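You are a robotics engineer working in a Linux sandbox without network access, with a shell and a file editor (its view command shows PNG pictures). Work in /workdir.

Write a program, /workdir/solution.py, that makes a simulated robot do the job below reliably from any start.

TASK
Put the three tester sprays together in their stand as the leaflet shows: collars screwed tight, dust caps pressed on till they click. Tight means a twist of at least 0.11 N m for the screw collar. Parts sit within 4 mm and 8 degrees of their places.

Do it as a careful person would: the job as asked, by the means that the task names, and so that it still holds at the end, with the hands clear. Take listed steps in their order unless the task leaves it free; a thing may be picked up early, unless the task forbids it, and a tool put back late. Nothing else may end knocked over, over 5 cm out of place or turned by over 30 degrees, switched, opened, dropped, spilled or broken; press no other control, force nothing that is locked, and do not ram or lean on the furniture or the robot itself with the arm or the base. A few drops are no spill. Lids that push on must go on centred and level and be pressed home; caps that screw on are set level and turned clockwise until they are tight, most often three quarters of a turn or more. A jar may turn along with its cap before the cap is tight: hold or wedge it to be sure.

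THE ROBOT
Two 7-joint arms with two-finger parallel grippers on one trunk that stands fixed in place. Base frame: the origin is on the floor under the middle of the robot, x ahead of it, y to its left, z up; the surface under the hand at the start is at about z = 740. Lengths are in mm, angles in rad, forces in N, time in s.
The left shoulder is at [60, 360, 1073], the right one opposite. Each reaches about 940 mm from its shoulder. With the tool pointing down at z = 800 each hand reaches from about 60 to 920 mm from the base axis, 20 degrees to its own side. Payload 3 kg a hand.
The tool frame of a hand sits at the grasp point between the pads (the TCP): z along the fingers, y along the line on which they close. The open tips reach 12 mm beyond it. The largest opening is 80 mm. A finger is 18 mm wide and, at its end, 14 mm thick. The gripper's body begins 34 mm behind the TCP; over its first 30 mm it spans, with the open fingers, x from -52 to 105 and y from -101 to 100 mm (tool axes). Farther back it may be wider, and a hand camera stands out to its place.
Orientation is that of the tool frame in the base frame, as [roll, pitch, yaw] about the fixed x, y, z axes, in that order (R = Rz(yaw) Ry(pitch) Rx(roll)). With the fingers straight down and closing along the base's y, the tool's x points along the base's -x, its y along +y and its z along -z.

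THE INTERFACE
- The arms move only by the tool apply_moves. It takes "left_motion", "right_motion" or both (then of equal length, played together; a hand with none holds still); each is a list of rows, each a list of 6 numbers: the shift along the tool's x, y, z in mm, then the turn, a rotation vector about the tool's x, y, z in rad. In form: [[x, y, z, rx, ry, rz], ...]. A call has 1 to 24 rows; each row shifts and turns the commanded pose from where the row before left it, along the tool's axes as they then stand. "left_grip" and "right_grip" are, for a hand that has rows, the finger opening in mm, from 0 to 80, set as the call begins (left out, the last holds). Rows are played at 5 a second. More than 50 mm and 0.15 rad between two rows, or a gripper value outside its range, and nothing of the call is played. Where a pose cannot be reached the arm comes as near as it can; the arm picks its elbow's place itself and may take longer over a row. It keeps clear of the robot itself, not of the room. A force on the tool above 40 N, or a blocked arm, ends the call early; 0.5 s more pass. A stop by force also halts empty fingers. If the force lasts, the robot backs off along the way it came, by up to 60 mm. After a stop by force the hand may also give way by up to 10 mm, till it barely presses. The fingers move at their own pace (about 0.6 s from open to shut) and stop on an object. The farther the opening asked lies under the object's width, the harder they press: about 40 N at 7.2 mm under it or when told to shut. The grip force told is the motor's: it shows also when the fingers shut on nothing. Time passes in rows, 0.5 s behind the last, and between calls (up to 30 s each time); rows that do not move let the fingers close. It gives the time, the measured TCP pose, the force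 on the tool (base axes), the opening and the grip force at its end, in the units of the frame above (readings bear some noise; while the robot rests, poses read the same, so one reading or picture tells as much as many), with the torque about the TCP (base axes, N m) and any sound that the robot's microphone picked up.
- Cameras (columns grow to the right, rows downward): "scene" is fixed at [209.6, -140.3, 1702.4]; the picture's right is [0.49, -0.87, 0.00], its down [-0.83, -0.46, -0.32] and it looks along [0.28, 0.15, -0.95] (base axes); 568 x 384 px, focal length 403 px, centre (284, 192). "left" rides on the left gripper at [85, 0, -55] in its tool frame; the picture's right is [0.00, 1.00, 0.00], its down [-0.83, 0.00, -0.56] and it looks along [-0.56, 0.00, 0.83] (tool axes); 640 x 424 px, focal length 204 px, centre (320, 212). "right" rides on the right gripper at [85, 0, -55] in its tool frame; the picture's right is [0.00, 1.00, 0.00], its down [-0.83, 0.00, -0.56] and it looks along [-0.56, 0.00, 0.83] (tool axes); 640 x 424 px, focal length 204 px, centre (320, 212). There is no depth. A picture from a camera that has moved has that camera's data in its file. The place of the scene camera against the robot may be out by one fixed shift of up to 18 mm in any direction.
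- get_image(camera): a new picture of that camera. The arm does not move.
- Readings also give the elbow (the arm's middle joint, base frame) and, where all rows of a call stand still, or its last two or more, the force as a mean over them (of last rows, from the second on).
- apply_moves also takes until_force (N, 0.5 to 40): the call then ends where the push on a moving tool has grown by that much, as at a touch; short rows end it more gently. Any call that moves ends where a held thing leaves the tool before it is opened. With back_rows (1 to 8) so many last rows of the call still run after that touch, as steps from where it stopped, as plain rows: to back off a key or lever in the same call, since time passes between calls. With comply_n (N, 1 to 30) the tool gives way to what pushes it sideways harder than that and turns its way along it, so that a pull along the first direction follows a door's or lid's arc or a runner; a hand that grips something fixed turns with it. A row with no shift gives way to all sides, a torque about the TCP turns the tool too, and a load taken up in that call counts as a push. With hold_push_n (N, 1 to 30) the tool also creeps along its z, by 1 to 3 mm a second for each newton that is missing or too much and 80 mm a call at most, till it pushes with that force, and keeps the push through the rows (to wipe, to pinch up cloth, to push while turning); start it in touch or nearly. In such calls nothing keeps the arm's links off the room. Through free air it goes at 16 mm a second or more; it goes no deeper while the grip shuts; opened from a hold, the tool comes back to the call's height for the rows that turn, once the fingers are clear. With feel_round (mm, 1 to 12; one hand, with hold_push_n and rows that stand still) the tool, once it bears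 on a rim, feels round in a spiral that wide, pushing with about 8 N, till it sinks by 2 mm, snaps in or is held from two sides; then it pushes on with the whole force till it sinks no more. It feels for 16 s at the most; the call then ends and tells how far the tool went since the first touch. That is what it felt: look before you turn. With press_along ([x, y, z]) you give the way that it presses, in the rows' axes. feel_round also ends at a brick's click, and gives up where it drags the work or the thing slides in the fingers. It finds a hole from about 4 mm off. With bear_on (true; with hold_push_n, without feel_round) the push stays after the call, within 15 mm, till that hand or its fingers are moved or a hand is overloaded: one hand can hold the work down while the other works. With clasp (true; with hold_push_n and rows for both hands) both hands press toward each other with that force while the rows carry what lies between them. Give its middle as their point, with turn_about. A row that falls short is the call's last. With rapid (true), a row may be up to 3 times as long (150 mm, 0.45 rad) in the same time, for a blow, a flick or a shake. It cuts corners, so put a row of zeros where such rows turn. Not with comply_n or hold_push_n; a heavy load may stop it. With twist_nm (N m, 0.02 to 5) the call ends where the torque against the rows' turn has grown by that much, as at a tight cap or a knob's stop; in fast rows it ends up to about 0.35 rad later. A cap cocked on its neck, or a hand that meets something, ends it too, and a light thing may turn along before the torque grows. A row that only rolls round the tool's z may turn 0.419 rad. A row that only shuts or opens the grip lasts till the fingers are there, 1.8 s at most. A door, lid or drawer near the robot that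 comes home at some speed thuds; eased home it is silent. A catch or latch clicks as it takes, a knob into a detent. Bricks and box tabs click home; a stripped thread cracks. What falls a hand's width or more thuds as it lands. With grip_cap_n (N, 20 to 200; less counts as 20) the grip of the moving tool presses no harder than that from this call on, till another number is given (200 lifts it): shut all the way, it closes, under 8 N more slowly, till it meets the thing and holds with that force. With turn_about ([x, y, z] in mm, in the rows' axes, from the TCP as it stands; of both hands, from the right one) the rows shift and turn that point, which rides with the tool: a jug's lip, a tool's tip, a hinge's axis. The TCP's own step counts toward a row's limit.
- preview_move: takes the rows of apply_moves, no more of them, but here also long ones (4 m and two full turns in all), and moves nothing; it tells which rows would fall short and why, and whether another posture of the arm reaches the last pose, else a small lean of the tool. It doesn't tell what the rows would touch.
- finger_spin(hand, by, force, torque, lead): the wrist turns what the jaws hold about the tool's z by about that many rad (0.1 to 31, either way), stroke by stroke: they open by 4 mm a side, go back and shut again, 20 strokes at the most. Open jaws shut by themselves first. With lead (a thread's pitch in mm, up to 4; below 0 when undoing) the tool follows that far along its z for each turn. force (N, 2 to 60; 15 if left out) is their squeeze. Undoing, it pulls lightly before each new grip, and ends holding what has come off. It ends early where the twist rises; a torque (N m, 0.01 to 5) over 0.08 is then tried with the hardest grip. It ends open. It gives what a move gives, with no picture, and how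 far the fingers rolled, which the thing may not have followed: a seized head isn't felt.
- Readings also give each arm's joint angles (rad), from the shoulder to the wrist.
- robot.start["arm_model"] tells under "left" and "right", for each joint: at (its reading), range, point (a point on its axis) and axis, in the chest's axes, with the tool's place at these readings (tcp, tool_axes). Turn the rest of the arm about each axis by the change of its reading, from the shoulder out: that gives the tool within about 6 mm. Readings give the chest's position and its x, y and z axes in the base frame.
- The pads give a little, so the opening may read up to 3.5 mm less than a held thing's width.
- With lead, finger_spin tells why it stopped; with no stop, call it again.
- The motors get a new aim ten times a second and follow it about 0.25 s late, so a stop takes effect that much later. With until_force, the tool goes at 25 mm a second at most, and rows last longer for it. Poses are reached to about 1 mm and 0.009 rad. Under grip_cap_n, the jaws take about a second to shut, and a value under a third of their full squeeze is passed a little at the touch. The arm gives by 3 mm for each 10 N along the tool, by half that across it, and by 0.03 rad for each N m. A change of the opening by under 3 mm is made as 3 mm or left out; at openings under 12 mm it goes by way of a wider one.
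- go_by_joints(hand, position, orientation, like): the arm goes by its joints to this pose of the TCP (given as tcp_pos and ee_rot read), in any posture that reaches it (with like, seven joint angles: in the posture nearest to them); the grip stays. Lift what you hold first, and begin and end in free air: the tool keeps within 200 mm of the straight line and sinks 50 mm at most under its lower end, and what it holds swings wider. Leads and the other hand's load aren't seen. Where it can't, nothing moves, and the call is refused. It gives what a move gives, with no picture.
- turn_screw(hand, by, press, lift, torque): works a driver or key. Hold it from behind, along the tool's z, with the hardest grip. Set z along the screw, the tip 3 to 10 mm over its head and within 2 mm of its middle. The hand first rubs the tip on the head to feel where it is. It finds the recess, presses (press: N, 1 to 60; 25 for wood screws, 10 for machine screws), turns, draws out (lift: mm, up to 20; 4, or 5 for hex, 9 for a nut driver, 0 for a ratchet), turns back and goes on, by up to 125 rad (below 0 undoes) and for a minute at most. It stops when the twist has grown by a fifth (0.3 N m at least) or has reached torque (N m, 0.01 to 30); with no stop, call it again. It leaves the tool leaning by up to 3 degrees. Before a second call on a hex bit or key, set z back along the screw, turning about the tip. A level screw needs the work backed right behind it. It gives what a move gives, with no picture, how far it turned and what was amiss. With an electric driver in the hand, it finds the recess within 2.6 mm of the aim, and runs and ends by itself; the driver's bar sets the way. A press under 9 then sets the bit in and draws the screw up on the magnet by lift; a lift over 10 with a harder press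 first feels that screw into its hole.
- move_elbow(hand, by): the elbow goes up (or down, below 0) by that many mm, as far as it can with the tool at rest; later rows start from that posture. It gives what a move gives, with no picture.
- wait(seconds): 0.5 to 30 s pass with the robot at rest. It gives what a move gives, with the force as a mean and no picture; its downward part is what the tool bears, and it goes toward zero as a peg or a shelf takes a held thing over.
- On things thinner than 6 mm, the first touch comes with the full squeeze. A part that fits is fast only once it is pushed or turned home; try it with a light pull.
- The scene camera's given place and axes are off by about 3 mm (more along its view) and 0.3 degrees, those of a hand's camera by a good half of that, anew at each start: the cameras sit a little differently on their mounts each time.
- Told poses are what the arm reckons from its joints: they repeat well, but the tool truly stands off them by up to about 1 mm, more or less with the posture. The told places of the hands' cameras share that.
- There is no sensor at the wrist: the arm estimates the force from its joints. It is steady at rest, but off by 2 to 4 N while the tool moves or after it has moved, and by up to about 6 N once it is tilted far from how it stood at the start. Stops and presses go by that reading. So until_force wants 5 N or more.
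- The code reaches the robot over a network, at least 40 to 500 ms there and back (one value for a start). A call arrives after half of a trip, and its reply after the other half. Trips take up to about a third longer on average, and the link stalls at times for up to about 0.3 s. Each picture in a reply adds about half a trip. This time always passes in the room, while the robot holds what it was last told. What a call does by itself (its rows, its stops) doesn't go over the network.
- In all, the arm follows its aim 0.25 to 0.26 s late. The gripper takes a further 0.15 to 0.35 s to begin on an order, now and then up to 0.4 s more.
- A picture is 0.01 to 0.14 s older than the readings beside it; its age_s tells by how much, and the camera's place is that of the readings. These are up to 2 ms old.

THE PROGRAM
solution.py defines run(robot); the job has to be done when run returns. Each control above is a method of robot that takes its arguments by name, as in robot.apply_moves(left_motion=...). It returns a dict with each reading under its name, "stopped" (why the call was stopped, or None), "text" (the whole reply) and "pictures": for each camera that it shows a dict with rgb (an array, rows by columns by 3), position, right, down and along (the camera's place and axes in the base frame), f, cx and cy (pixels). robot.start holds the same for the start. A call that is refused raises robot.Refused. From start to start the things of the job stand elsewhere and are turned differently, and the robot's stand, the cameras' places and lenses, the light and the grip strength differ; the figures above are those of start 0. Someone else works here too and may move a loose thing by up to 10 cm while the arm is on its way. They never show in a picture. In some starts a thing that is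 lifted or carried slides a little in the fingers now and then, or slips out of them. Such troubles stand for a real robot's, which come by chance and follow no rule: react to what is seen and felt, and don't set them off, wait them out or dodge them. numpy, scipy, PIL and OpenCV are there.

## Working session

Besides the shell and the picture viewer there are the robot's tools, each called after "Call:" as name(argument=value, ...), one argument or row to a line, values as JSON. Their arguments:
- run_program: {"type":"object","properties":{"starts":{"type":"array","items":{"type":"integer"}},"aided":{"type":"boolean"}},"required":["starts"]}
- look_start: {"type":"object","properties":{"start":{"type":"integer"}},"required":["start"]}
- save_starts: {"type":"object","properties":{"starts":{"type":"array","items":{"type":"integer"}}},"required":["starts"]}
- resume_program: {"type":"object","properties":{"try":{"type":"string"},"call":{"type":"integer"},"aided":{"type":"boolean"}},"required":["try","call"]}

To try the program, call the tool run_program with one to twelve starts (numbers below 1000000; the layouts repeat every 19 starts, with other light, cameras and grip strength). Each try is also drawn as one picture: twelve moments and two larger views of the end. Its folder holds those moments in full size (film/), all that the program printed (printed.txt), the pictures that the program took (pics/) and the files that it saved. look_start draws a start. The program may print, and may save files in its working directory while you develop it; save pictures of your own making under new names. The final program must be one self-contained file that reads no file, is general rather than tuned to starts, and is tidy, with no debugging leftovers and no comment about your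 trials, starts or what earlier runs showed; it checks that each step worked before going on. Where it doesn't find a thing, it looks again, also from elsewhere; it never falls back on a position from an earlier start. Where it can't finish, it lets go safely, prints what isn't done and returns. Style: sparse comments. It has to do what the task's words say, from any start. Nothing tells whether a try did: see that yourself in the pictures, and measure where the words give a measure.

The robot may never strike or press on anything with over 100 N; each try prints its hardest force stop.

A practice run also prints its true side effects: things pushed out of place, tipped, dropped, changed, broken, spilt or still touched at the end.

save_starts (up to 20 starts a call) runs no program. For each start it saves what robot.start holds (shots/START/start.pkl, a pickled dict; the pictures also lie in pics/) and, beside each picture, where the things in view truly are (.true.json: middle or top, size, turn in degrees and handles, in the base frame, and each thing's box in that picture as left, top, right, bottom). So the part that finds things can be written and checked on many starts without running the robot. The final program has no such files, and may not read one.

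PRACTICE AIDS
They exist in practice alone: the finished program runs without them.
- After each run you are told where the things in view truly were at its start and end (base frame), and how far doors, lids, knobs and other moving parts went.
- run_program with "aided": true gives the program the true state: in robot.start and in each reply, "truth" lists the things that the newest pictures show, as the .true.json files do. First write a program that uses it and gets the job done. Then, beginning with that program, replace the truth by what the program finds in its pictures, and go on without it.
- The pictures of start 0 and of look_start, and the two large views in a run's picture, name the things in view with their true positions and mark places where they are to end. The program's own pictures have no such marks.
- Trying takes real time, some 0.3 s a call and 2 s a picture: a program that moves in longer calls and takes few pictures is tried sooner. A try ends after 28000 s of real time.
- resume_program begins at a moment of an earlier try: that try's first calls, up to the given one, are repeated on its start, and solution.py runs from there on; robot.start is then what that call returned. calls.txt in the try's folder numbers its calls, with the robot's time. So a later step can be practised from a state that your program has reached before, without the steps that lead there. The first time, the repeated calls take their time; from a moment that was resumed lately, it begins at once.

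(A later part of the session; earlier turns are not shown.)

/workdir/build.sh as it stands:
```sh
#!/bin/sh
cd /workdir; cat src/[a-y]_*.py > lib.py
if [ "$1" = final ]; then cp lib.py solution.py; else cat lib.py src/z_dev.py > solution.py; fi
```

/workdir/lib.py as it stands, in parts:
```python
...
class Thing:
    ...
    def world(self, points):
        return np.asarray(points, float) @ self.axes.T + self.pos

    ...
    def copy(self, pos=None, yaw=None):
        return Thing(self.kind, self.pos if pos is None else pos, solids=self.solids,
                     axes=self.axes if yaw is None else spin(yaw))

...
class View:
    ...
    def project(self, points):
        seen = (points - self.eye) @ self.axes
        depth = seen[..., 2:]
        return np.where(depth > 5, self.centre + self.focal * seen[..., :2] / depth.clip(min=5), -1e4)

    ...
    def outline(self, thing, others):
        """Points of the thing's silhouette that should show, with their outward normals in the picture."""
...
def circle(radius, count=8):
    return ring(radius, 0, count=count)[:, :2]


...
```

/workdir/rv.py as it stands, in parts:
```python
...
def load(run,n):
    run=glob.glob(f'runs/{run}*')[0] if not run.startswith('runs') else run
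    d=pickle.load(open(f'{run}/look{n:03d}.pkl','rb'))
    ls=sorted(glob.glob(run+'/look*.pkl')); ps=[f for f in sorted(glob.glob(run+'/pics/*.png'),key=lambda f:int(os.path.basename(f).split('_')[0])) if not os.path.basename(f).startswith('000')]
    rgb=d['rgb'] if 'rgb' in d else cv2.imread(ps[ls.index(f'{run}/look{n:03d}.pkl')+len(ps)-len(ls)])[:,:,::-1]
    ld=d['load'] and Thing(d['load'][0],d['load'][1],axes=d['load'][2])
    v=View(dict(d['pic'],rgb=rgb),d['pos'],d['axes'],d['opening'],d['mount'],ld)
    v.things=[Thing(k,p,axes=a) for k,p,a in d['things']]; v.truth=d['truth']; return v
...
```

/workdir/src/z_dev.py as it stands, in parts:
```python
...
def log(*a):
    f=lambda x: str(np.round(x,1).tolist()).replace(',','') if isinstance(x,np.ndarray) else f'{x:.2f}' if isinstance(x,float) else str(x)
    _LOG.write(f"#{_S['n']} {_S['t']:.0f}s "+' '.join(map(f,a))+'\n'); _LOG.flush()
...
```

Call:
run_program(
  starts=[76,77,78,79,80,81,82,83,84,85],
  aided=true,
)

```text
start 76: the program ran to its end; ended at 431 s after 183 calls; force stops 0; side effects: none; picture: runs/050_start76/film.png
truly, at the start (base frame, mm): tester stand middle [631.0, 16.0, 758.0], turned 87.0 degrees; purple spray bottle middle [341.0, -138.0, 799.0], turned 78.0 degrees; mist pump middle [553.0, 233.0, 823.0], turned -91.0 degrees; green spray bottle middle [376.0, -37.0, 799.0], turned -89.0 degrees; mist pump middle [601.0, 232.0, 823.0], turned -91.0 degrees; orange spray bottle middle [466.0, -211.0, 799.0], turned 98.0 degrees; mist pump middle [649.0, 231.0, 823.0], turned -91.0 degrees; tester sign middle [446.0, 23.0, 767.0], turned -96.0 degrees; screw collar middle [373.0, 122.0, 752.0], turned -48.0 degrees; dust cap middle [506.0, -23.0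, 756.0], turned 160.0 degrees; screw collar middle [364.0, 218.0, 752.0], turned 85.0 degrees; dust cap middle [531.0, -133.0, 756.0], turned 21.0 degrees; screw collar middle [471.0, -107.0, 752.0], turned -121.0 degrees; dust cap middle [510.0, 79.0, 756.0], turned 140.0 degrees; pump holder middle [601.0, 232.0, 801.0], turned -91.0 degrees; cistern blocks carton middle [549.0, 315.0, 749.0], turned -90.0 degrees
truly, at the end (base frame, mm): tester stand middle [631.0, 16.0, 758.0], turned 87.0 degrees; purple spray bottle middle [615.0, -60.0, 809.0], turned 87.0 degrees; mist pump middle [530.0, 72.0, 748.0], turned 123.0 degrees; green spray bottle middle [618.0, 18.0, 809.0], turned -93.0 degrees; mist pump middle [617.0, 17.0, 829.0], turned 86.0 degrees; orange spray bottle middle [622.0, 95.0, 809.0], turned 85.0 degrees; mist pump middle [614.0, -60.0, 829.0], turned 91.0 degrees; tester sign middle [446.0, 23.0, 767.0], turned -96.0 degrees; screw collar middle [373.0, 122.0, 752.0], turned -48.0 degrees; dust cap middle [506.0, -23.0, 756.0], turned 160.0 degrees; screw collar middle [364.0, 218.0, 752.0], turned 85.0 degrees; dust cap middle [531.0, -133.0, 756.0], turned 21.0 degrees; screw collar middle [471.0, -107.0, 752.0], turned -121.0 degrees; dust cap middle [503.0, 79.0, 756.0], turned 145.0 degrees; green mailer front wall middle [375.0, 595.0, 741.0], turned to 0.0 degrees (shut 90.0, open 0.0); green mailer right front ear middle [376.0, 492.0, 741.0], turned to -0.0 degrees (shut 90.0, open 0.0)
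truly, parts that move: green mailer front wall turns from 90 (shut) to 0 (open) degrees: 0 at the start, 0 to 0 on the way, 0 at the end; green mailer right front ear turns from 90 (shut) to 0 (open) degrees: -0 at the start, -0 to -0 on the way, -0 at the end

start 77: the program ran to its end; ended at 490 s after 233 calls; force stops 0; side effects: none; picture: runs/050_start77/film.png
truly, at the start (base frame, mm): tester stand middle [717.0, -25.0, 758.0], turned -94.0 degrees; purple spray bottle middle [836.0, -93.0, 799.0], turned -75.0 degrees; mist pump middle [682.0, 160.0, 823.0], turned -100.0 degrees; green spray bottle middle [572.0, -198.0, 799.0], turned 100.0 degrees; mist pump middle [729.0, 152.0, 823.0], turned -100.0 degrees; orange spray bottle middle [540.0, -20.0, 799.0], turned -94.0 degrees; mist pump middle [777.0, 143.0, 823.0], turned -100.0 degrees; tester sign middle [606.0, -21.0, 767.0], turned -100.0 degrees; screw collar middle [482.0, -61.0, 752.0], turned -28.0 degrees; dust cap middle [513.0, -178.0, 756.0], turned 93.0 degrees; screw collar middle [638.0, -207.0, 752.0], turned 179.0 degrees; dust cap middle [753.0, -273.0, 756.0], turned -93.0 degrees; screw collar middle [493.0, 198.0, 752.0], turned -16.0 degrees; dust cap middle [517.0, 100.0, 756.0], turned 98.0 degrees; laundry bar carton middle [559.0, 265.0, 749.0], turned -90.0 degrees; pump holder middle [729.0, 152.0, 801.0], turned -100.0 degrees
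truly, at the end (base frame, mm): tester stand middle [717.0, -25.0, 758.0], turned -94.0 degrees; purple spray bottle middle [734.0, 52.0, 809.0], turned -94.0 degrees; mist pump middle [683.0, 63.0, 761.0], turned 19.0 degrees; green spray bottle middle [729.0, -26.0, 809.0], turned 84.0 degrees; mist pump middle [791.0, 332.0, 823.0], turned -102.0 degrees; orange spray bottle middle [723.0, -104.0, 809.0], turned -96.0 degrees; mist pump middle [838.0, 323.0, 823.0], turned -101.0 degrees; tester sign middle [606.0, -21.0, 767.0], turned -100.0 degrees; screw collar middle [482.0, -61.0, 752.0], turned -28.0 degrees; dust cap middle [513.0, -178.0, 756.0], turned 93.0 degrees; screw collar middle [638.0, -207.0, 752.0], turned 179.0 degrees; dust cap middle [753.0, -273.0, 756.0], turned -93.0 degrees; screw collar middle [493.0, 198.0, 752.0], turned -16.0 degrees; dust cap middle [517.0, 100.0, 756.0], turned 98.0 degrees; green mailer front wall middle [525.0, 545.0, 741.0], turned to 0.0 degrees (shut 90.0, open 0.0); green mailer right front ear middle [526.0, 442.0, 741.0], turned to -0.0 degrees (shut 90.0, open 0.0)
truly, parts that move: green mailer front wall turns from 90 (shut) to 0 (open) degrees: 0 at the start, 0 to 0 on the way, 0 at the end; green mailer left front ear turns from 90 (shut) to 0 (open) degrees: -0 at the start, -0 to -0 on the way, -0 at the end; green mailer right front ear turns from 90 (shut) to 0 (open) degrees: -0 at the start, -0 to -0 on the way, -0 at the end

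start 78: the program ran to its end; ended at 709 s after 289 calls; force stops 0; side effects: none; picture: runs/050_start78/film.png
truly, at the start (base frame, mm): tester stand middle [655.0, -72.0, 758.0], turned -92.0 degrees; purple spray bottle middle [731.0, -237.0, 799.0], turned -109.0 degrees; mist pump middle [672.0, 103.0, 823.0], turned -91.0 degrees; green spray bottle middle [758.0, 23.0, 799.0], turned 175.0 degrees; mist pump middle [720.0, 102.0, 823.0], turned -91.0 degrees; orange spray bottle middle [440.0, -182.0, 799.0], turned -79.0 degrees; mist pump middle [768.0, 101.0, 823.0], turned -91.0 degrees; tester sign middle [522.0, -18.0, 767.0], turned -92.0 degrees; screw collar middle [584.0, 174.0, 752.0], turned -54.0 degrees; dust cap middle [546.0, -240.0, 756.0], turned 117.0 degrees; screw collar middle [460.0, 53.0, 752.0], turned -29.0 degrees; dust cap middle [769.0, -154.0, 756.0], turned -42.0 degrees; screw collar middle [767.0, 174.0, 752.0], turned 116.0 degrees; dust cap middle [482.0, -255.0, 756.0], turned -153.0 degrees; laundry bar carton middle [509.0, 265.0, 749.0], turned -90.0 degrees; pump holder middle [720.0, 102.0, 801.0], turned -91.0 degrees
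truly, at the end (base frame, mm): tester stand middle [655.0, -72.0, 758.0], turned -92.0 degrees; purple spray bottle middle [671.0, 6.0, 809.0], turned -92.0 degrees; mist pump middle [669.0, -71.0, 829.0], turned 103.0 degrees; green spray bottle middle [668.0, -72.0, 809.0], turned 88.0 degrees; mist pump middle [672.0, 5.0, 829.0], turned -68.0 degrees; orange spray bottle middle [665.0, -150.0, 809.0], turned -92.0 degrees; mist pump middle [581.0, -164.0, 748.0], turned 33.0 degrees; tester sign middle [519.0, -18.0, 767.0], turned -92.0 degrees; screw collar middle [584.0, 174.0, 752.0], turned -54.0 degrees; dust cap middle [546.0, -240.0, 756.0], turned 117.0 degrees; screw collar middle [460.0, 53.0, 752.0], turned -29.0 degrees; dust cap middle [494.0, 135.0, 756.0], turned -17.0 degrees; screw collar middle [449.0, -15.0, 752.0], turned -154.0 degrees; dust cap middle [482.0, -255.0, 756.0], turned -153.0 degrees; green mailer right outer wall middle [560.0, 431.0, 741.0], turned to -0.0 degrees (shut 90.0, open 0.0)
truly, parts that move: green mailer front wall turns from 90 (shut) to 0 (open) degrees: 0 at the start, 0 to 0 on the way, 0 at the end; green mailer left front ear turns from 90 (shut) to 0 (open) degrees: -0 at the start, -0 to -0 on the way, -0 at the end; green mailer right front ear turns from 90 (shut) to 0 (open) degrees: -0 at the start, -0 to -0 on the way, -0 at the end; green mailer right outer wall turns from 90 (shut) to 0 (open) degrees: -0 at the start, -0 to -0 on the way, -0 at the end

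start 79: the program ran to its end; ended at 481 s after 198 calls; force stops 0; side effects: none; picture: runs/050_start79/film.png
truly, at the start (base frame, mm): tester stand middle [702.0, 2.0, 758.0], turned -93.0 degrees; purple spray bottle middle [655.0, -160.0, 799.0], turned 27.0 degrees; mist pump middle [695.0, 193.0, 823.0], turned -75.0 degrees; green spray bottle middle [765.0, -160.0, 799.0], turned 164.0 degrees; mist pump middle [742.0, 205.0, 823.0], turned -75.0 degrees; orange spray bottle middle [804.0, 30.0, 799.0], turned -99.0 degrees; mist pump middle [788.0, 217.0, 823.0], turned -75.0 degrees; tester sign middle [571.0, -36.0, 767.0], turned -112.0 degrees; screw collar middle [507.0, 224.0, 752.0], turned 91.0 degrees; dust cap middle [496.0, -175.0, 756.0], turned -49.0 degrees; screw collar middle [473.0, -84.0, 752.0], turned 171.0 degrees; dust cap middle [554.0, 208.0, 756.0], turned 14.0 degrees; screw collar middle [574.0, 121.0, 752.0], turned -92.0 degrees; dust cap middle [588.0, -217.0, 756.0], turned 80.0 degrees; pump holder middle [742.0, 205.0, 801.0], turned -75.0 degrees; cistern blocks carton middle [699.0, 315.0, 749.0], turned -90.0 degrees
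truly, at the end (base frame, mm): tester stand middle [702.0, 2.0, 758.0], turned -93.0 degrees; purple spray bottle middle [719.0, 80.0, 809.0], turned 87.0 degrees; mist pump middle [715.0, 3.0, 829.0], turned 83.0 degrees; green spray bottle middle [715.0, 2.0, 809.0], turned -93.0 degrees; mist pump middle [720.0, 80.0, 829.0], turned -96.0 degrees; orange spray bottle middle [710.0, -77.0, 809.0], turned -94.0 degrees; mist pump middle [898.0, 159.0, 748.0], turned -123.0 degrees; tester sign middle [571.0, -36.0, 767.0], turned -112.0 degrees; screw collar middle [507.0, 224.0, 752.0], turned 91.0 degrees; dust cap middle [496.0, -175.0, 756.0], turned -49.0 degrees; screw collar middle [473.0, -84.0, 752.0], turned 171.0 degrees; dust cap middle [554.0, 208.0, 756.0], turned 14.0 degrees; screw collar middle [574.0, 121.0, 752.0], turned -92.0 degrees; dust cap middle [588.0, -217.0, 756.0], turned 80.0 degrees; green mailer front wall middle [525.0, 595.0, 741.0], turned to 0.0 degrees (shut 90.0, open 0.0); green mailer right front ear middle [526.0, 492.0, 741.0], turned to -0.0 degrees (shut 90.0, open 0.0)
truly, parts that move: green mailer front wall turns from 90 (shut) to 0 (open) degrees: 0 at the start, 0 to 0 on the way, 0 at the end; green mailer right front ear turns from 90 (shut) to 0 (open) degrees: -0 at the start, -0 to -0 on the way, -0 at the end

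start 80: the program ran to its end; ended at 547 s after 242 calls; force stops 0; side effects: none; picture: runs/050_start80/film.png
truly, at the start (base frame, mm): tester stand middle [682.0, -91.0, 758.0], turned -105.0 degrees; purple spray bottle middle [441.0, -273.0, 799.0], turned -49.0 degrees; mist pump middle [629.0, 189.0, 823.0], turned -93.0 degrees; green spray bottle middle [750.0, -293.0, 799.0], turned -131.0 degrees; mist pump middle [677.0, 187.0, 823.0], turned -93.0 degrees; orange spray bottle middle [512.0, -240.0, 799.0], turned 71.0 degrees; mist pump middle [725.0, 185.0, 823.0], turned -93.0 degrees; tester sign middle [536.0, -34.0, 767.0], turned -113.0 degrees; screw collar middle [463.0, 155.0, 752.0], turned -146.0 degrees; dust cap middle [582.0, -256.0, 756.0], turned -147.0 degrees; screw collar middle [589.0, 102.0, 752.0], turned 63.0 degrees; dust cap middle [638.0, -257.0, 756.0], turned -23.0 degrees; screw collar middle [423.0, 22.0, 752.0], turned 155.0 degrees; dust cap middle [447.0, -124.0, 756.0], turned -42.0 degrees; pump holder middle [677.0, 187.0, 801.0], turned -93.0 degrees; laundry bar carton middle [509.0, 265.0, 749.0], turned -90.0 degrees
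truly, at the end (base frame, mm): tester stand middle [682.0, -91.0, 758.0], turned -105.0 degrees; purple spray bottle middle [714.0, -20.0, 809.0], turned 75.0 degrees; mist pump middle [714.0, -20.0, 829.0], turned -60.0 degrees; green spray bottle middle [694.0, -94.0, 809.0], turned -105.0 degrees; mist pump middle [734.0, -75.0, 752.0], turned -120.0 degrees; orange spray bottle middle [674.0, -170.0, 809.0], turned 75.0 degrees; mist pump middle [694.0, -96.0, 829.0], turned -106.0 degrees; tester sign middle [535.0, -34.0, 767.0], turned -113.0 degrees; screw collar middle [463.0, 155.0, 752.0], turned -146.0 degrees; dust cap middle [582.0, -256.0, 756.0], turned -147.0 degrees; screw collar middle [589.0, 102.0, 752.0], turned 63.0 degrees; dust cap middle [638.0, -257.0, 756.0], turned -23.0 degrees; screw collar middle [423.0, 22.0, 752.0], turned 155.0 degrees; dust cap middle [447.0, -124.0, 756.0], turned -42.0 degrees; green mailer front wall middle [475.0, 545.0, 741.0], turned to 0.0 degrees (shut 90.0, open 0.0); green mailer right front ear middle [476.0, 442.0, 741.0], turned to -0.0 degrees (shut 90.0, open 0.0)
truly, parts that move: green mailer front wall turns from 90 (shut) to 0 (open) degrees: 0 at the start, 0 to 0 on the way, 0 at the end; green mailer left front ear turns from 90 (shut) to 0 (open) degrees: -0 at the start, -0 to -0 on the way, -0 at the end; green mailer right front ear turns from 90 (shut) to 0 (open) degrees: -0 at the start, -0 to -0 on the way, -0 at the end

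start 81: the program ran to its end; ended at 1190 s after 644 calls; force stops 0; side effects: none; picture: runs/050_start81/film.png
truly, at the start (base frame, mm): tester stand middle [554.0, -9.0, 758.0], turned -84.0 degrees; purple spray bottle middle [554.0, -225.0, 799.0], turned 30.0 degrees; mist pump middle [555.0, 213.0, 823.0], turned -83.0 degrees; green spray bottle middle [685.0, -35.0, 799.0], turned 93.0 degrees; mist pump middle [602.0, 218.0, 823.0], turned -83.0 degrees; orange spray bottle middle [673.0, 59.0, 799.0], turned 90.0 degrees; mist pump middle [650.0, 224.0, 823.0], turned -83.0 degrees; tester sign middle [442.0, 38.0, 767.0], turned -78.0 degrees; screw collar middle [419.0, 163.0, 752.0], turned -63.0 degrees; dust cap middle [642.0, 127.0, 756.0], turned 2.0 degrees; screw collar middle [357.0, 186.0, 752.0], turned 167.0 degrees; dust cap middle [646.0, -163.0, 756.0], turned 106.0 degrees; screw collar middle [421.0, -164.0, 752.0], turned 141.0 degrees; dust cap middle [345.0, -27.0, 756.0], turned 8.0 degrees; pump holder middle [602.0, 218.0, 801.0], turned -83.0 degrees; cistern blocks carton middle [549.0, 315.0, 749.0], turned -90.0 degrees
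truly, at the end (base frame, mm): tester stand middle [554.0, -9.0, 758.0], turned -84.0 degrees; purple spray bottle middle [559.0, 70.0, 809.0], turned 95.0 degrees; mist pump middle [576.0, -85.0, 829.0], turned -67.0 degrees; green spray bottle middle [566.0, -8.0, 809.0], turned 94.0 degrees; mist pump middle [560.0, 71.0, 829.0], turned 172.0 degrees; orange spray bottle middle [575.0, -84.0, 809.0], turned 96.0 degrees; mist pump middle [554.0, -51.0, 816.0], turned 139.0 degrees; tester sign middle [442.0, 38.0, 767.0], turned -78.0 degrees; screw collar middle [419.0, 163.0, 752.0], turned -63.0 degrees; dust cap middle [361.0, 46.0, 756.0], turned -27.0 degrees; screw collar middle [357.0, 186.0, 752.0], turned 167.0 degrees; dust cap middle [391.0, -89.0, 756.0], turned 80.0 degrees; screw collar middle [421.0, -164.0, 752.0], turned 141.0 degrees; dust cap middle [345.0, -27.0, 756.0], turned 8.0 degrees; green mailer front wall middle [375.0, 595.0, 741.0], turned to 0.0 degrees (shut 90.0, open 0.0); green mailer right front ear middle [376.0, 492.0, 741.0], turned to -0.0 degrees (shut 90.0, open 0.0)
truly, parts that move: green mailer front wall turns from 90 (shut) to 0 (open) degrees: 0 at the start, 0 to 0 on the way, 0 at the end; green mailer right front ear turns from 90 (shut) to 0 (open) degrees: -0 at the start, -0 to -0 on the way, -0 at the end; green mailer right lid wing turns from 90 (shut) to 0 (open) degrees: 0 at the start, 0 to 0 on the way, 0 at the end

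start 82: the program ran to its end; ended at 428 s after 214 calls; force stops 0; side effects: none; picture: runs/050_start82/film.png
truly, at the start (base frame, mm): tester stand middle [602.0, 124.0, 758.0], turned -88.0 degrees; purple spray bottle middle [408.0, 38.0, 799.0], turned 51.0 degrees; mist pump middle [510.0, 316.0, 823.0], turned -93.0 degrees; green spray bottle middle [642.0, -64.0, 799.0], turned -157.0 degrees; mist pump middle [558.0, 313.0, 823.0], turned -93.0 degrees; orange spray bottle middle [472.0, -36.0, 799.0], turned 150.0 degrees; mist pump middle [606.0, 310.0, 823.0], turned -93.0 degrees; tester sign middle [481.0, 106.0, 767.0], turned -89.0 degrees; screw collar middle [783.0, 314.0, 752.0], turned 20.0 degrees; dust cap middle [425.0, 293.0, 756.0], turned 150.0 degrees; screw collar middle [420.0, -103.0, 752.0], turned 35.0 degrees; dust cap middle [409.0, 211.0, 756.0], turned 131.0 degrees; screw collar middle [511.0, -120.0, 752.0], turned 38.0 degrees; dust cap middle [731.0, 154.0, 756.0], turned 162.0 degrees; pump holder middle [558.0, 313.0, 801.0], turned -93.0 degrees; laundry bar carton middle [459.0, 415.0, 749.0], turned -90.0 degrees
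truly, at the end (base frame, mm): tester stand middle [602.0, 124.0, 758.0], turned -88.0 degrees; purple spray bottle middle [611.0, 203.0, 809.0], turned 92.0 degrees; mist pump middle [546.0, 286.0, 754.0], turned 50.0 degrees; green spray bottle middle [614.0, 125.0, 809.0], turned -87.0 degrees; mist pump middle [558.0, 313.0, 823.0], turned -93.0 degrees; orange spray bottle middle [616.0, 47.0, 809.0], turned 92.0 degrees; mist pump middle [606.0, 310.0, 823.0], turned -93.0 degrees; tester sign middle [481.0, 106.0, 767.0], turned -89.0 degrees; screw collar middle [586.0, -122.0, 752.0], turned 40.0 degrees; dust cap middle [425.0, 293.0, 756.0], turned 150.0 degrees; screw collar middle [420.0, -103.0, 752.0], turned 35.0 degrees; dust cap middle [409.0, 211.0, 756.0], turned 131.0 degrees; screw collar middle [511.0, -120.0, 752.0], turned 38.0 degrees; dust cap middle [623.0, -66.0, 756.0], turned 13.0 degrees; pump holder middle [558.0, 313.0, 801.0], turned -93.0 degrees; laundry bar carton middle [459.0, 415.0, 749.0], turned -90.0 degrees
truly, parts that move: green mailer right front ear turns from 90 (shut) to 0 (open) degrees: -0 at the start, -0 to -0 on the way, -0 at the end; green mailer front wall turns from 90 (shut) to 0 (open) degrees: 0 at the start, 0 to 0 on the way, 0 at the end; green mailer right outer wall turns from 90 (shut) to 0 (open) degrees: -0 at the start, -0 to -0 on the way, -0 at the end

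start 83: the program ran to its end; ended at 798 s after 367 calls; force stops 0; side effects: none; picture: runs/050_start83/film.png
truly, at the start (base frame, mm): tester stand middle [669.0, 115.0, 758.0], turned -88.0 degrees; purple spray bottle middle [553.0, -92.0, 799.0], turned -74.0 degrees; mist pump middle [624.0, 290.0, 823.0], turned -88.0 degrees; green spray bottle middle [855.0, -108.0, 799.0], turned 44.0 degrees; mist pump middle [672.0, 292.0, 823.0], turned -88.0 degrees; orange spray bottle middle [697.0, -68.0, 799.0], turned 40.0 degrees; mist pump middle [720.0, 293.0, 823.0], turned -88.0 degrees; tester sign middle [555.0, 111.0, 767.0], turned -96.0 degrees; screw collar middle [560.0, 284.0, 752.0], turned 87.0 degrees; dust cap middle [508.0, 292.0, 756.0], turned 179.0 degrees; screw collar middle [448.0, 73.0, 752.0], turned 3.0 degrees; dust cap middle [470.0, -18.0, 756.0], turned 6.0 degrees; screw collar middle [787.0, 153.0, 752.0], turned 176.0 degrees; dust cap middle [454.0, -121.0, 756.0], turned -127.0 degrees; sign holder middle [555.0, 111.0, 749.0], turned -6.0 degrees; laundry bar carton middle [509.0, 415.0, 749.0], turned -90.0 degrees
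truly, at the end (base frame, mm): tester stand middle [669.0, 115.0, 758.0], turned -88.0 degrees; purple spray bottle middle [679.0, 194.0, 809.0], turned 89.0 degrees; mist pump middle [580.0, -99.0, 748.0], turned -161.0 degrees; green spray bottle middle [681.0, 115.0, 809.0], turned 92.0 degrees; mist pump middle [493.0, 353.0, 823.0], turned -103.0 degrees; orange spray bottle middle [683.0, 38.0, 809.0], turned 92.0 degrees; mist pump middle [541.0, 354.0, 823.0], turned -88.0 degrees; tester sign middle [556.0, 111.0, 767.0], turned -96.0 degrees; screw collar middle [479.0, 136.0, 752.0], turned 47.0 degrees; dust cap middle [508.0, 292.0, 756.0], turned 179.0 degrees; screw collar middle [448.0, 73.0, 752.0], turned 3.0 degrees; dust cap middle [470.0, -18.0, 756.0], turned 6.0 degrees; screw collar middle [479.0, 210.0, 752.0], turned 171.0 degrees; dust cap middle [454.0, -121.0, 756.0], turned -127.0 degrees; green mailer right front ear middle [476.0, 592.0, 741.0], turned to -0.0 degrees (shut 90.0, open 0.0); pump holder middle [494.0, 353.0, 801.0], turned -88.0 degrees
truly, parts that move: green mailer right front ear turns from 90 (shut) to 0 (open) degrees: -0 at the start, -0 to -0 on the way, -0 at the end; green mailer front wall turns from 90 (shut) to 0 (open) degrees: 0 at the start, 0 to 0 on the way, 0 at the end

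start 84: the program ran to its end; ended at 635 s after 271 calls; force stops 0; side effects: none; picture: runs/050_start84/film.png
truly, at the start (base frame, mm): tester stand middle [662.0, -88.0, 758.0], turned -90.0 degrees; purple spray bottle middle [648.0, -250.0, 799.0], turned -13.0 degrees; mist pump middle [655.0, 99.0, 823.0], turned -87.0 degrees; green spray bottle middle [727.0, -263.0, 799.0], turned -140.0 degrees; mist pump middle [703.0, 102.0, 823.0], turned -87.0 degrees; orange spray bottle middle [494.0, -272.0, 799.0], turned -108.0 degrees; mist pump middle [751.0, 104.0, 823.0], turned -87.0 degrees; tester sign middle [548.0, -70.0, 767.0], turned -114.0 degrees; screw collar middle [478.0, 117.0, 752.0], turned -161.0 degrees; dust cap middle [466.0, -129.0, 756.0], turned 131.0 degrees; screw collar middle [563.0, -217.0, 752.0], turned 22.0 degrees; dust cap middle [804.0, -292.0, 756.0], turned 11.0 degrees; screw collar middle [562.0, 142.0, 752.0], turned 30.0 degrees; dust cap middle [436.0, -196.0, 756.0], turned -90.0 degrees; sign holder middle [548.0, -70.0, 749.0], turned -24.0 degrees; pump holder middle [703.0, 102.0, 801.0], turned -87.0 degrees
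truly, at the end (base frame, mm): tester stand middle [662.0, -88.0, 758.0], turned -90.0 degrees; purple spray bottle middle [675.0, -10.0, 809.0], turned 90.0 degrees; mist pump middle [673.0, -10.0, 829.0], turned -35.0 degrees; green spray bottle middle [675.0, -87.0, 809.0], turned -89.0 degrees; mist pump middle [675.0, -88.0, 829.0], turned -76.0 degrees; orange spray bottle middle [675.0, -166.0, 809.0], turned -89.0 degrees; mist pump middle [674.0, -166.0, 829.0], turned -119.0 degrees; tester sign middle [548.0, -70.0, 767.0], turned -114.0 degrees; screw collar middle [478.0, 117.0, 752.0], turned -161.0 degrees; dust cap middle [466.0, -129.0, 756.0], turned 131.0 degrees; screw collar middle [563.0, -217.0, 752.0], turned 22.0 degrees; dust cap middle [804.0, -292.0, 756.0], turned 11.0 degrees; screw collar middle [562.0, 142.0, 752.0], turned 30.0 degrees; dust cap middle [436.0, -196.0, 756.0], turned -90.0 degrees; green mailer left front ear middle [476.0, 598.0, 741.0], turned to -0.0 degrees (shut 90.0, open 0.0); green mailer front wall middle [475.0, 495.0, 741.0], turned to 0.0 degrees (shut 90.0, open 0.0)
truly, parts that move: green mailer left front ear turns from 90 (shut) to 0 (open) degrees: -0 at the start, -0 to -0 on the way, -0 at the end; green mailer front wall turns from 90 (shut) to 0 (open) degrees: 0 at the start, 0 to 0 on the way, 0 at the end; green mailer right inner wall turns from 90 (shut) to 0 (open) degrees: 0 at the start, 0 to 0 on the way, 0 at the end

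start 85: the program ran to its end; ended at 502 s after 197 calls; force stops 0; side effects: none; picture: runs/050_start85/film.png
truly, at the start (base frame, mm): tester stand middle [699.0, 8.0, 758.0], turned -92.0 degrees; purple spray bottle middle [569.0, 98.0, 799.0], turned 26.0 degrees; mist pump middle [727.0, 174.0, 823.0], turned -89.0 degrees; green spray bottle middle [823.0, -1.0, 799.0], turned 116.0 degrees; mist pump middle [775.0, 175.0, 823.0], turned -89.0 degrees; orange spray bottle middle [791.0, -175.0, 799.0], turned 133.0 degrees; mist pump middle [823.0, 176.0, 823.0], turned -89.0 degrees; tester sign middle [576.0, -45.0, 767.0], turned -108.0 degrees; screw collar middle [808.0, 99.0, 752.0], turned 132.0 degrees; dust cap middle [547.0, 228.0, 756.0], turned 20.0 degrees; screw collar middle [647.0, 236.0, 752.0], turned 109.0 degrees; dust cap middle [555.0, -217.0, 756.0], turned 146.0 degrees; screw collar middle [800.0, 252.0, 752.0], turned 98.0 degrees; dust cap middle [481.0, -72.0, 756.0], turned -48.0 degrees; laundry bar carton middle [559.0, 315.0, 749.0], turned -90.0 degrees; green mailer right inner wall middle [610.0, 414.0, 741.0], turned to 0.0 degrees (shut 90.0, open 0.0)
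truly, at the end (base frame, mm): tester stand middle [699.0, 8.0, 758.0], turned -92.0 degrees; purple spray bottle middle [714.0, 85.0, 809.0], turned 87.0 degrees; mist pump middle [715.0, 85.0, 829.0], turned -5.0 degrees; green spray bottle middle [712.0, 9.0, 809.0], turned 88.0 degrees; mist pump middle [818.0, 81.0, 748.0], turned 120.0 degrees; orange spray bottle middle [709.0, -71.0, 809.0], turned -92.0 degrees; mist pump middle [872.0, 68.0, 748.0], turned 1.0 degrees; tester sign middle [576.0, -45.0, 767.0], turned -108.0 degrees; screw collar middle [629.0, -179.0, 752.0], turned 57.0 degrees; dust cap middle [547.0, 228.0, 756.0], turned 20.0 degrees; screw collar middle [647.0, 236.0, 752.0], turned 109.0 degrees; dust cap middle [555.0, -217.0, 756.0], turned 146.0 degrees; screw collar middle [800.0, 252.0, 752.0], turned 98.0 degrees; dust cap middle [481.0, -72.0, 756.0], turned -48.0 degrees; green mailer front wall middle [525.0, 595.0, 741.0], turned to 0.0 degrees (shut 90.0, open 0.0); green mailer right front ear middle [526.0, 492.0, 741.0], turned to -0.0 degrees (shut 90.0, open 0.0)
truly, parts that move: green mailer right inner wall turns from 90 (shut) to 0 (open) degrees: 0 at the start, 0 to 0 on the way, 0 at the end; green mailer front wall turns from 90 (shut) to 0 (open) degrees: 0 at the start, 0 to 0 on the way, 0 at the end; green mailer right front ear turns from 90 (shut) to 0 (open) degrees: -0 at the start, -0 to -0 on the way, -0 at the end
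```

```bash
cd /workdir && cat > sum50.sh <<'E'
for f in runs/$1_start*/log.txt; do echo "== ${f:14:2}"; sed -n '/DROP pump/,$p' $f | grep -E "DROP|FALLEN|EXP g|GIVE|PRINT|Error|PICK" | grep -v "held thing left\|fallen False width 14\|EXP grip pump holder" | sed -E 's/^#([0-9]+) [0-9]+s +/\1 /; s/ real [0-9]+//; s/ dyaw [-0-9.]+//; s/PRINT Trouble: /T:/; s/FALLEN pump/F/; s/EXP grip pump fallen True width/w/; s/PICK pump (left|right)/P/; s/ at \[[^]]*\] yaw [-0-9]+//; s/\.[0-9]\b//g; s/ to \[[^]]*\]//' | awk '{k=$0; sub(/^[0-9]+ /,"",k); if(k!=p) printf "%s | ", $0; p=k}' | cut -c1-${2:-1100}; echo; done
E
bash sum50.sh 050
```

```text
== 76
69 DROP pump [567 165 1016] | 87 F 6 [585 112 741] tilt 85 TRUE[0 0 0] tilt 85 | 92 F 8 [585 112 740] tilt 85 TRUE[0 -0 1] tilt 85 | 92 P cost 7 pitch 0 seat | 99 DROP pump [649 231 1002] | 117 P cost 9 pitch 0 seat | 135 P cost 8 pitch 0 seat | 143 DROP pump [602 232 1001] | 161 P cost 9 pitch 0 seat | 178 EXP GIVE UP [23 135 11] [-6 7 0] | 183 PRINT Not done: 1 x sign, 3 x cap, 3 x collar | 

== 77
93 DROP pump [689 140 1015] | 111 F 6 [692 -3 772] tilt 100 TRUE[2 -0 1] tilt 80 | 116 F 8 NONE | 116 T:the pump does not show from close by. | 132 PICK pump holder left cost 2 pitch 0 spot | 149 P cost 24 pitch 20 seat | 149 w 14 | 151 T:the pump is not where it was. | 167 P cost 33 pitch 20 seat | 167 w 14 | 171 T:the pump is not where it was. | 187 P cost 33 pitch -50 seat | 187 w 14 | 190 T:the pump is not where it was. | 206 P cost 39 pitch 20 seat | 206 w 14 | 210 T:the pump is not where it was. | 226 P cost 39 pitch -50 seat | 226 w 14 | 229 T:the pump is not where it was. | 233 PRINT Not done: 1 x sign, 3 x cap, 3 x collar, 3 x pump, the pump holder back in its place | 

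== 78
105 DROP pump [720 101 1002] | 123 P cost 6 pitch 0 seat | 148 DROP pump [670 31 1049] | 166 F 6 [514 165 742] tilt 85 TRUE[-0 -0 -0] tilt 85 | 171 F 8 [514 165 741] tilt 85 TRUE[-0 0 0] tilt 85 | 171 P cost 6 pitch 0 spot | 171 w 2 | 188 F 2 [432 -78 739] tilt 84 TRUE[0 -0 1] tilt 85 | 188 P cost 21 pitch 10 seat | 188 w 14 | 207 P cost 14 pitch 10 seat | 217 DROP pump [708 -42 1018] | 235 F 6 [685 -109 776] tilt 102 TRUE[0 -1 -2] tilt 101 | 239 F 8 [685 -110 775] tilt 102 TRUE[0 -1 -1] tilt 101 | 239 P cost 0 pitch 0 spot | 239 w 14 | 254 F 2 [556 -156 745] tilt 86 TRUE[-0 0 -2] tilt 85 | 254 P cost 15 pitch -40 seat | 254 w 14 | 266 T:the stand is not where it was. | 289 PRINT Not done: 1 x sign, 3 x cap, 3 x collar, 1 x pump | 

== 79
76 DROP pump [741 205 1002] | 94 P cost 6 pitch 0 seat | 120 DROP pump [716 2 1050] | 138 F 6 [708 -3 795] tilt 11 TRUE[0 -0 1] tilt 11 | 143 F 8 [708 -2 795] tilt 11 TRUE[0 -0 1] tilt 11 | 143 P cost 6 pitch 0 seat | 143 w 14 | 162 P cost 10 pitch 0 seat | 171 DROP pump [765 135 1048] | 189 F 6 [859 218 747] tilt 86 TRUE[3 -0 -3] tilt 85 | 194 F 8 [864 220 742] tilt 85 TRUE[0 -1 -0] tilt 85 | 194 EXP GIVE UP [-135 206 12] [8 5 0] | 198 PRINT Not done: 1 x sign, 3 x cap, 3 x collar | 

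== 80
105 DROP pump [666 96 1017] | 123 F 6 [634 130 744] tilt 85 TRUE[0 -0 -1] tilt 85 | 128 F 8 [634 130 743] tilt 85 TRUE[1 -0 -0] tilt 85 | 128 P cost 7 pitch -10 spot | 128 w 2 | 144 F 2 [561 -111 740] tilt 85 TRUE[1 -0 1] tilt 85 | 144 P cost 19 pitch 10 seat | 144 w 14 | 162 P cost 9 pitch 0 seat | 173 DROP pump [690 -14 1020] | 191 F 6 [674 -40 753] tilt 91 TRUE[-0 -0 0] tilt 91 | 195 F 8 [674 -40 753] tilt 92 TRUE[-0 0 0] tilt 91 | 195 P cost 9 pitch 0 seat | 203 DROP pump [725 185 1001] | 221 P cost 9 pitch 0 seat | 238 EXP GIVE UP [-19 86 10] [2 9 -0] | 242 PRINT Not done: 1 x sign, 3 x cap, 3 x collar | 

== 81
106 DROP pump [559 99 1023] | 124 F 6 [651 223 770] tilt 0 TRUE[-1 0 -16] tilt 0 | 129 F 8 [651 223 752] tilt 0 TRUE[-1 0 1] tilt 0 | 129 P cost 5 pitch 0 seat | 138 DROP pump [585 159 1017] | 156 F 6 [572 164 743] tilt 85 TRUE[-0 1 -1] tilt 85 | 161 F 8 [573 165 742] tilt 85 TRUE[-1 1 -0] tilt 85 | 161 P cost 10 pitch 10 spot | 161 w 2 | 178 F 2 [450 -132 736] tilt 84 TRUE[-1 -0 3] tilt 85 | 178 P cost 16 pitch 10 seat | 178 w 14 | 198 P cost 8 pitch 0 seat | 207 DROP pump [573 14 1022] | 225 F 6 [563 185 749] tilt 91 TRUE[-3 -0 3] tilt 90 | 225 F 6 [529 -37 775] tilt 102 TRUE[-1 1 0] tilt 102 | 230 F 8 [563 185 749] tilt 91 TRUE[-3 -0 3] tilt 90 | 230 PICK pump holder left cost 0 pitch 0 spot | 246 P cost 2 pitch 20 spot | 246 w 14 | 248 T:the pump is not where it was. | 264 F 6 [529 -37 772] tilt 101 TRUE[-1 1 1] tilt 102 | 264 P cost 1 pitch 10 spot | 264 w 14 | 283 F 2 [563 -146 739] tilt 84 TRUE[-0 -0 2] tilt 85 | 283 P cost 21 pitch 10 seat | 283 w 14 | 294 T:the stand is not where it was. | 321 F 8 [529 -36 772] tilt 101 TRUE[-1 0 2] tilt 102 | 321 P cost 35 pitch 20 seat | 3

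== 82
170 DROP pump [538 286 1016] | 188 F 6 [484 336 760] tilt 94 TRUE[8 -7 -0] tilt 94 | 193 F 8 [491 330 759] tilt 94 TRUE[0 -1 -0] tilt 94 | 193 PICK pump holder left cost 0 pitch 0 spot | 194 T:the left arm fell short. | 214 PRINT Not done: 1 x sign, 3 x cap, 3 x collar, 3 x pump, the pump holder back in its place | 

== 83
107 DROP pump [664 220 1019] | 125 F 6 [586 232 742] tilt 86 TRUE[0 0 0] tilt 85 | 130 F 8 [586 232 741] tilt 85 TRUE[0 0 0] tilt 85 | 130 PICK pump holder left cost 0 pitch 0 spot | 145 T:the pump holder is not where it was set down. | 161 P cost 10 pitch 28 spot | 161 w 2 | 167 T:the pump is not where it was. | 183 P cost 16 pitch 28 spot | 183 w 2 | 188 T:the pump is not where it was. | 204 P cost 23 pitch 28 spot | 204 w 2 | 210 T:the pump is not where it was. | 226 P cost 28 pitch 28 spot | 226 w 2 | 231 T:the pump is not where it was. | 247 P cost 34 pitch 28 spot | 247 w 2 | 266 F 2 [463 -73 740] tilt 85 TRUE[1 0 1] tilt 85 | 266 P cost 11 pitch 10 seat | 266 w 14 | 292 T:the pump is not where it was set down. | 308 F 6 [564 298 740] tilt 85 TRUE[0 0 0] tilt 85 | 313 F 8 [565 298 741] tilt 85 TRUE[0 0 0] tilt 85 | 313 P cost 12 pitch 0 spot | 313 w 14 | 332 F 2 [605 16 741] tilt 85 TRUE[1 -0 0] tilt 85 | 332 P cost 15 pitch -40 seat | 332 w 14 | 344 T:the stand is not where it was. | 367 PRINT Not done: 1 x sign, 3 x cap, 3 x collar, 3 x pump, the pump holder back in its place

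== 84
121 DROP pump [655 99 1014] | 139 F 6 [580 -4 754] tilt 91 TRUE[1 -0 -0] tilt 91 | 144 F 8 [581 -4 754] tilt 91 TRUE[0 -0 -0] tilt 91 | 144 P cost 7 pitch 0 spot | 144 w 2 | 161 F 2 [425 87 739] tilt 85 TRUE[-0 0 2] tilt 85 | 161 P cost 27 pitch 10 seat | 161 w 14 | 180 P cost 8 pitch 0 seat | 190 DROP pump [703 102 1025] | 208 P cost 8 pitch 0 seat | 224 P cost 14 pitch 10 seat | 231 DROP pump [750 104 1001] | 249 P cost 15 pitch 10 seat | 271 PRINT Not done: 1 x sign, 3 x cap, 3 x collar | 

== 85
92 DROP pump [717 102 1021] | 110 P cost 7 pitch 0 seat | 119 DROP pump [747 100 1022] | 137 F 6 [860 167 740] tilt 86 TRUE[-17 -21 2] tilt 85 | 142 F 8 [846 151 742] tilt 85 TRUE[-3 -6 -0] tilt 85 | 142 P cost 12 pitch 10 seat | 150 DROP pump [800 143 1015] | 168 F 6 [868 130 743] tilt 86 TRUE[-1 -2 -0] tilt 85 | 168 F 6 [878 1 756] tilt 98 TRUE[-3 -1 0] tilt 85 | 173 F 8 [867 130 746] tilt 87 TRUE[-0 -1 -2] tilt 85 | 177 F 8 NONE | 177 T:the pump does not show from close by. | 193 EXP GIVE UP [-49 90 11] [7 -6 0] | 193 EXP GIVE UP [-105 168 1] [-9 -1 -1] | 197 PRINT Not done: 1 x sign, 3 x cap, 3 x collar | 
```

```bash
cd /workdir && ./build.sh; grep -E "^#(26[3-9]|27[01]) " runs/050_start78/log.txt | cut -c1-150 | head -8; echo; grep -E "^#(16[2-7]|25[0-3]) " runs/050_start83/log.txt | cut -c1-150 | head -8;echo; grep -E "^#(19[3-9]) " runs/050_start82/log.txt | cut -c1-170 | head -12; echo; grep -E "^#(14[0-5]|28[5-9]|29[0-2]) " runs/050_start83/log.txt | cut -c1-170; cat > t27.py <<'E'
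from rv import *
ims=[]
for run,n in eval(sys.argv[1]):
    v=load(run,n); im=np.uint8(v.rgb[...,::-1]).copy()
    for t in v.things:
        if t.kind in('stand','pump'):
            for tone,pts,_ in v.outline(t,v.things):
                for q in v.project(t.world(pts)): cv2.circle(im,tuple(np.round(q).astype(int)),0,(0,0,255),-1)
    cv2.putText(im,f'{run[-2:]} {n}',(5,20),0,0.7,(0,255,255),2); ims.append(im)
cv2.imwrite('v/a.png',np.vstack([np.hstack(ims[i:i+2]) for i in range(0,len(ims),2)]))
E
OMP_NUM_THREADS=1 python3 t27.py "[('050_start78',266),('050_start83',167),('050_start77',116),('050_start83',344)]"
```

```text
#263 660s PLACE pump real 1026
#266 669s   inhand pump n dfoot [0.0 0.0 0.0] dpitch 0.0 before TRUE[-0.8 1.0 0.8] dya after TRUE[-0.8 1.0 0.8] dyaw -11.1 tilt 0
#266 669s   locate stand 1 False n 0 sh 0.00 1.00 d [0.0 0.0] 0.0 at [655.7 -71.3 740.0] TRUE[-0.7 -0.7 0.0] dyaw 0.0 tilt 0
#266 669s TROUBLE in place the stand is not where it was
#266 669s PRINT Trouble: the stand is not where it was.
#266 669s WITHDRAW  real 1041
#266 669s WITHDRAW  real 1041
#267 671s     l 1 {'grip': 0.0} [662.9 -144.0 1023.7] yaw -2.824 F [3.1 -0.1 0.6] Mz -0.12 op 12.80 

#163 374s     l 24 {'grip': 16.0} [692.5 255.1 906.4] yaw 0.300 F [-0.6 -1.3 0.4] Mz -0.13 op 15.80 
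#164 375s     l 2 {'grip': 16.0} [692.1 254.9 906.6] yaw 0.302 F [0.0 -1.0 0.6] Mz -0.14 op 15.80 
#165 375s   locate pump 1 True n 148 sh 0.95 0.96 d [1.1 2.1] -0.1 at [587.3 234.5 741.6] TRUE[-0.4 -1.6 0.3] dyaw -3.1 tilt 85
#167 379s   locate pump 2 False n 156 sh 0.35 0.05 d [0.0 0.0] 0.0 at [587.3 234.5 741.6] TRUE[-0.4 -1.6 0.3] dyaw -3.1 tilt 85
#167 379s TROUBLE in pick the pump is not where it was
#167 379s PRINT Trouble: the pump is not where it was.
#167 379s WITHDRAW  real 704
#167 379s WITHDRAW  real 704

#193 392s   FALLEN pump 8 [491.5 330.1 759.5] tilt 94 TRUE[0.7 -1.2 -0.5] dyaw 4.3 tilt 94
#193 392s PICK pump holder left cost 0 at [559. 315. 740.] yaw -3 pitch 0 to [659. 495. 740.] spot real 708
#193 392s EXP grip pump holder fallen False width 43
#194 411s     l 13 {'grip': 65.0} [477.5 294.8 895.0] yaw -2.641 F [1.5 0.6 0.9] Mz 0.04 op 64.70 
#194 411s TROUBLE in pick the left arm fell short
#194 411s PRINT Trouble: the left arm fell short.
#194 411s WITHDRAW  real 721
#194 411s WITHDRAW  real 721
#196 413s     l 1 {'grip': 76.7} [476.5 296.3 895.0] yaw -2.644 F [1.9 -0.4 0.2] Mz 0.11 op 76.70 
#197 414s SURVEY  real 724
#198 415s     l 7 {'grip': 80.0} [466.8 285.7 916.1] yaw -2.695 F [0.6 -0.6 1.6] Mz 0.16 op 79.80 
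#198 415s TROUBLE in survey the left arm fell short

#141 327s   inhand pump holder n dfoot [0.0 0.0 0.0] dpitch 0.0 before TRUE[0.2 1.1 -3.1] dya after TRUE[0.2 1.1 -3.1] dyaw 0.6 tilt 0
#142 330s     l 12 {'until_force': 6} [494.7 352.0 860.6] yaw -3.119 F [1.2 -2.4 -2.8] Mz -0.07 op 43.90 stopped in row 7 (left hand): TOUCH
#143 331s     l 1 {'grip': 52.0} [494.8 352.0 860.6] yaw -3.119 F [0.1 -1.8 -0.9] Mz -0.12 op 51.90 
#145 333s   locate pump holder 1 False n 47 sh 0.37 0.39 d [0.0 0.0] 0.0 at [493.8 351.9 740.0] TRUE[0.2 1.1 0.0] dyaw 0.7 tilt 0
#145 333s TROUBLE in place the pump holder is not where it was set down
#145 333s PRINT Trouble: the pump holder is not where it was set down.
#145 333s WITHDRAW  real 641
#145 333s WITHDRAW  real 641
#286 637s     l 17 {'until_force': 6} [666.0 198.7 979.3] yaw -1.430 F [1.3 -0.9 2.3] Mz 0.09 op 13.00 stopped in row 3 (left hand): TOUCH
#289 644s     l 17 {'until_force': 6} [662.8 201.8 902.4] yaw -1.433 F [-1.5 -2.1 2.4] Mz 0.22 op 13.10 stopped in row 10 (left hand): TOUCH
#290 645s     l 1 {'grip': 23.0} [662.9 201.8 902.3] yaw -1.433 F [-0.7 -1.2 1.0] Mz 0.31 op 23.10 
#292 647s   locate pump 1 False n 8 sh 0.11 0.16 d [0.0 0.0] 0.0 at [663.0 198.9 760.0] TRUE[-121.0 32.1 -77.0] dyaw 54.4 tilt 90
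#292 647s TROUBLE in place the pump is not where it was set down
#292 647s PRINT Trouble: the pump is not where it was set down.
#292 647s WITHDRAW  real 1059
#292 647s WITHDRAW  real 1059
```

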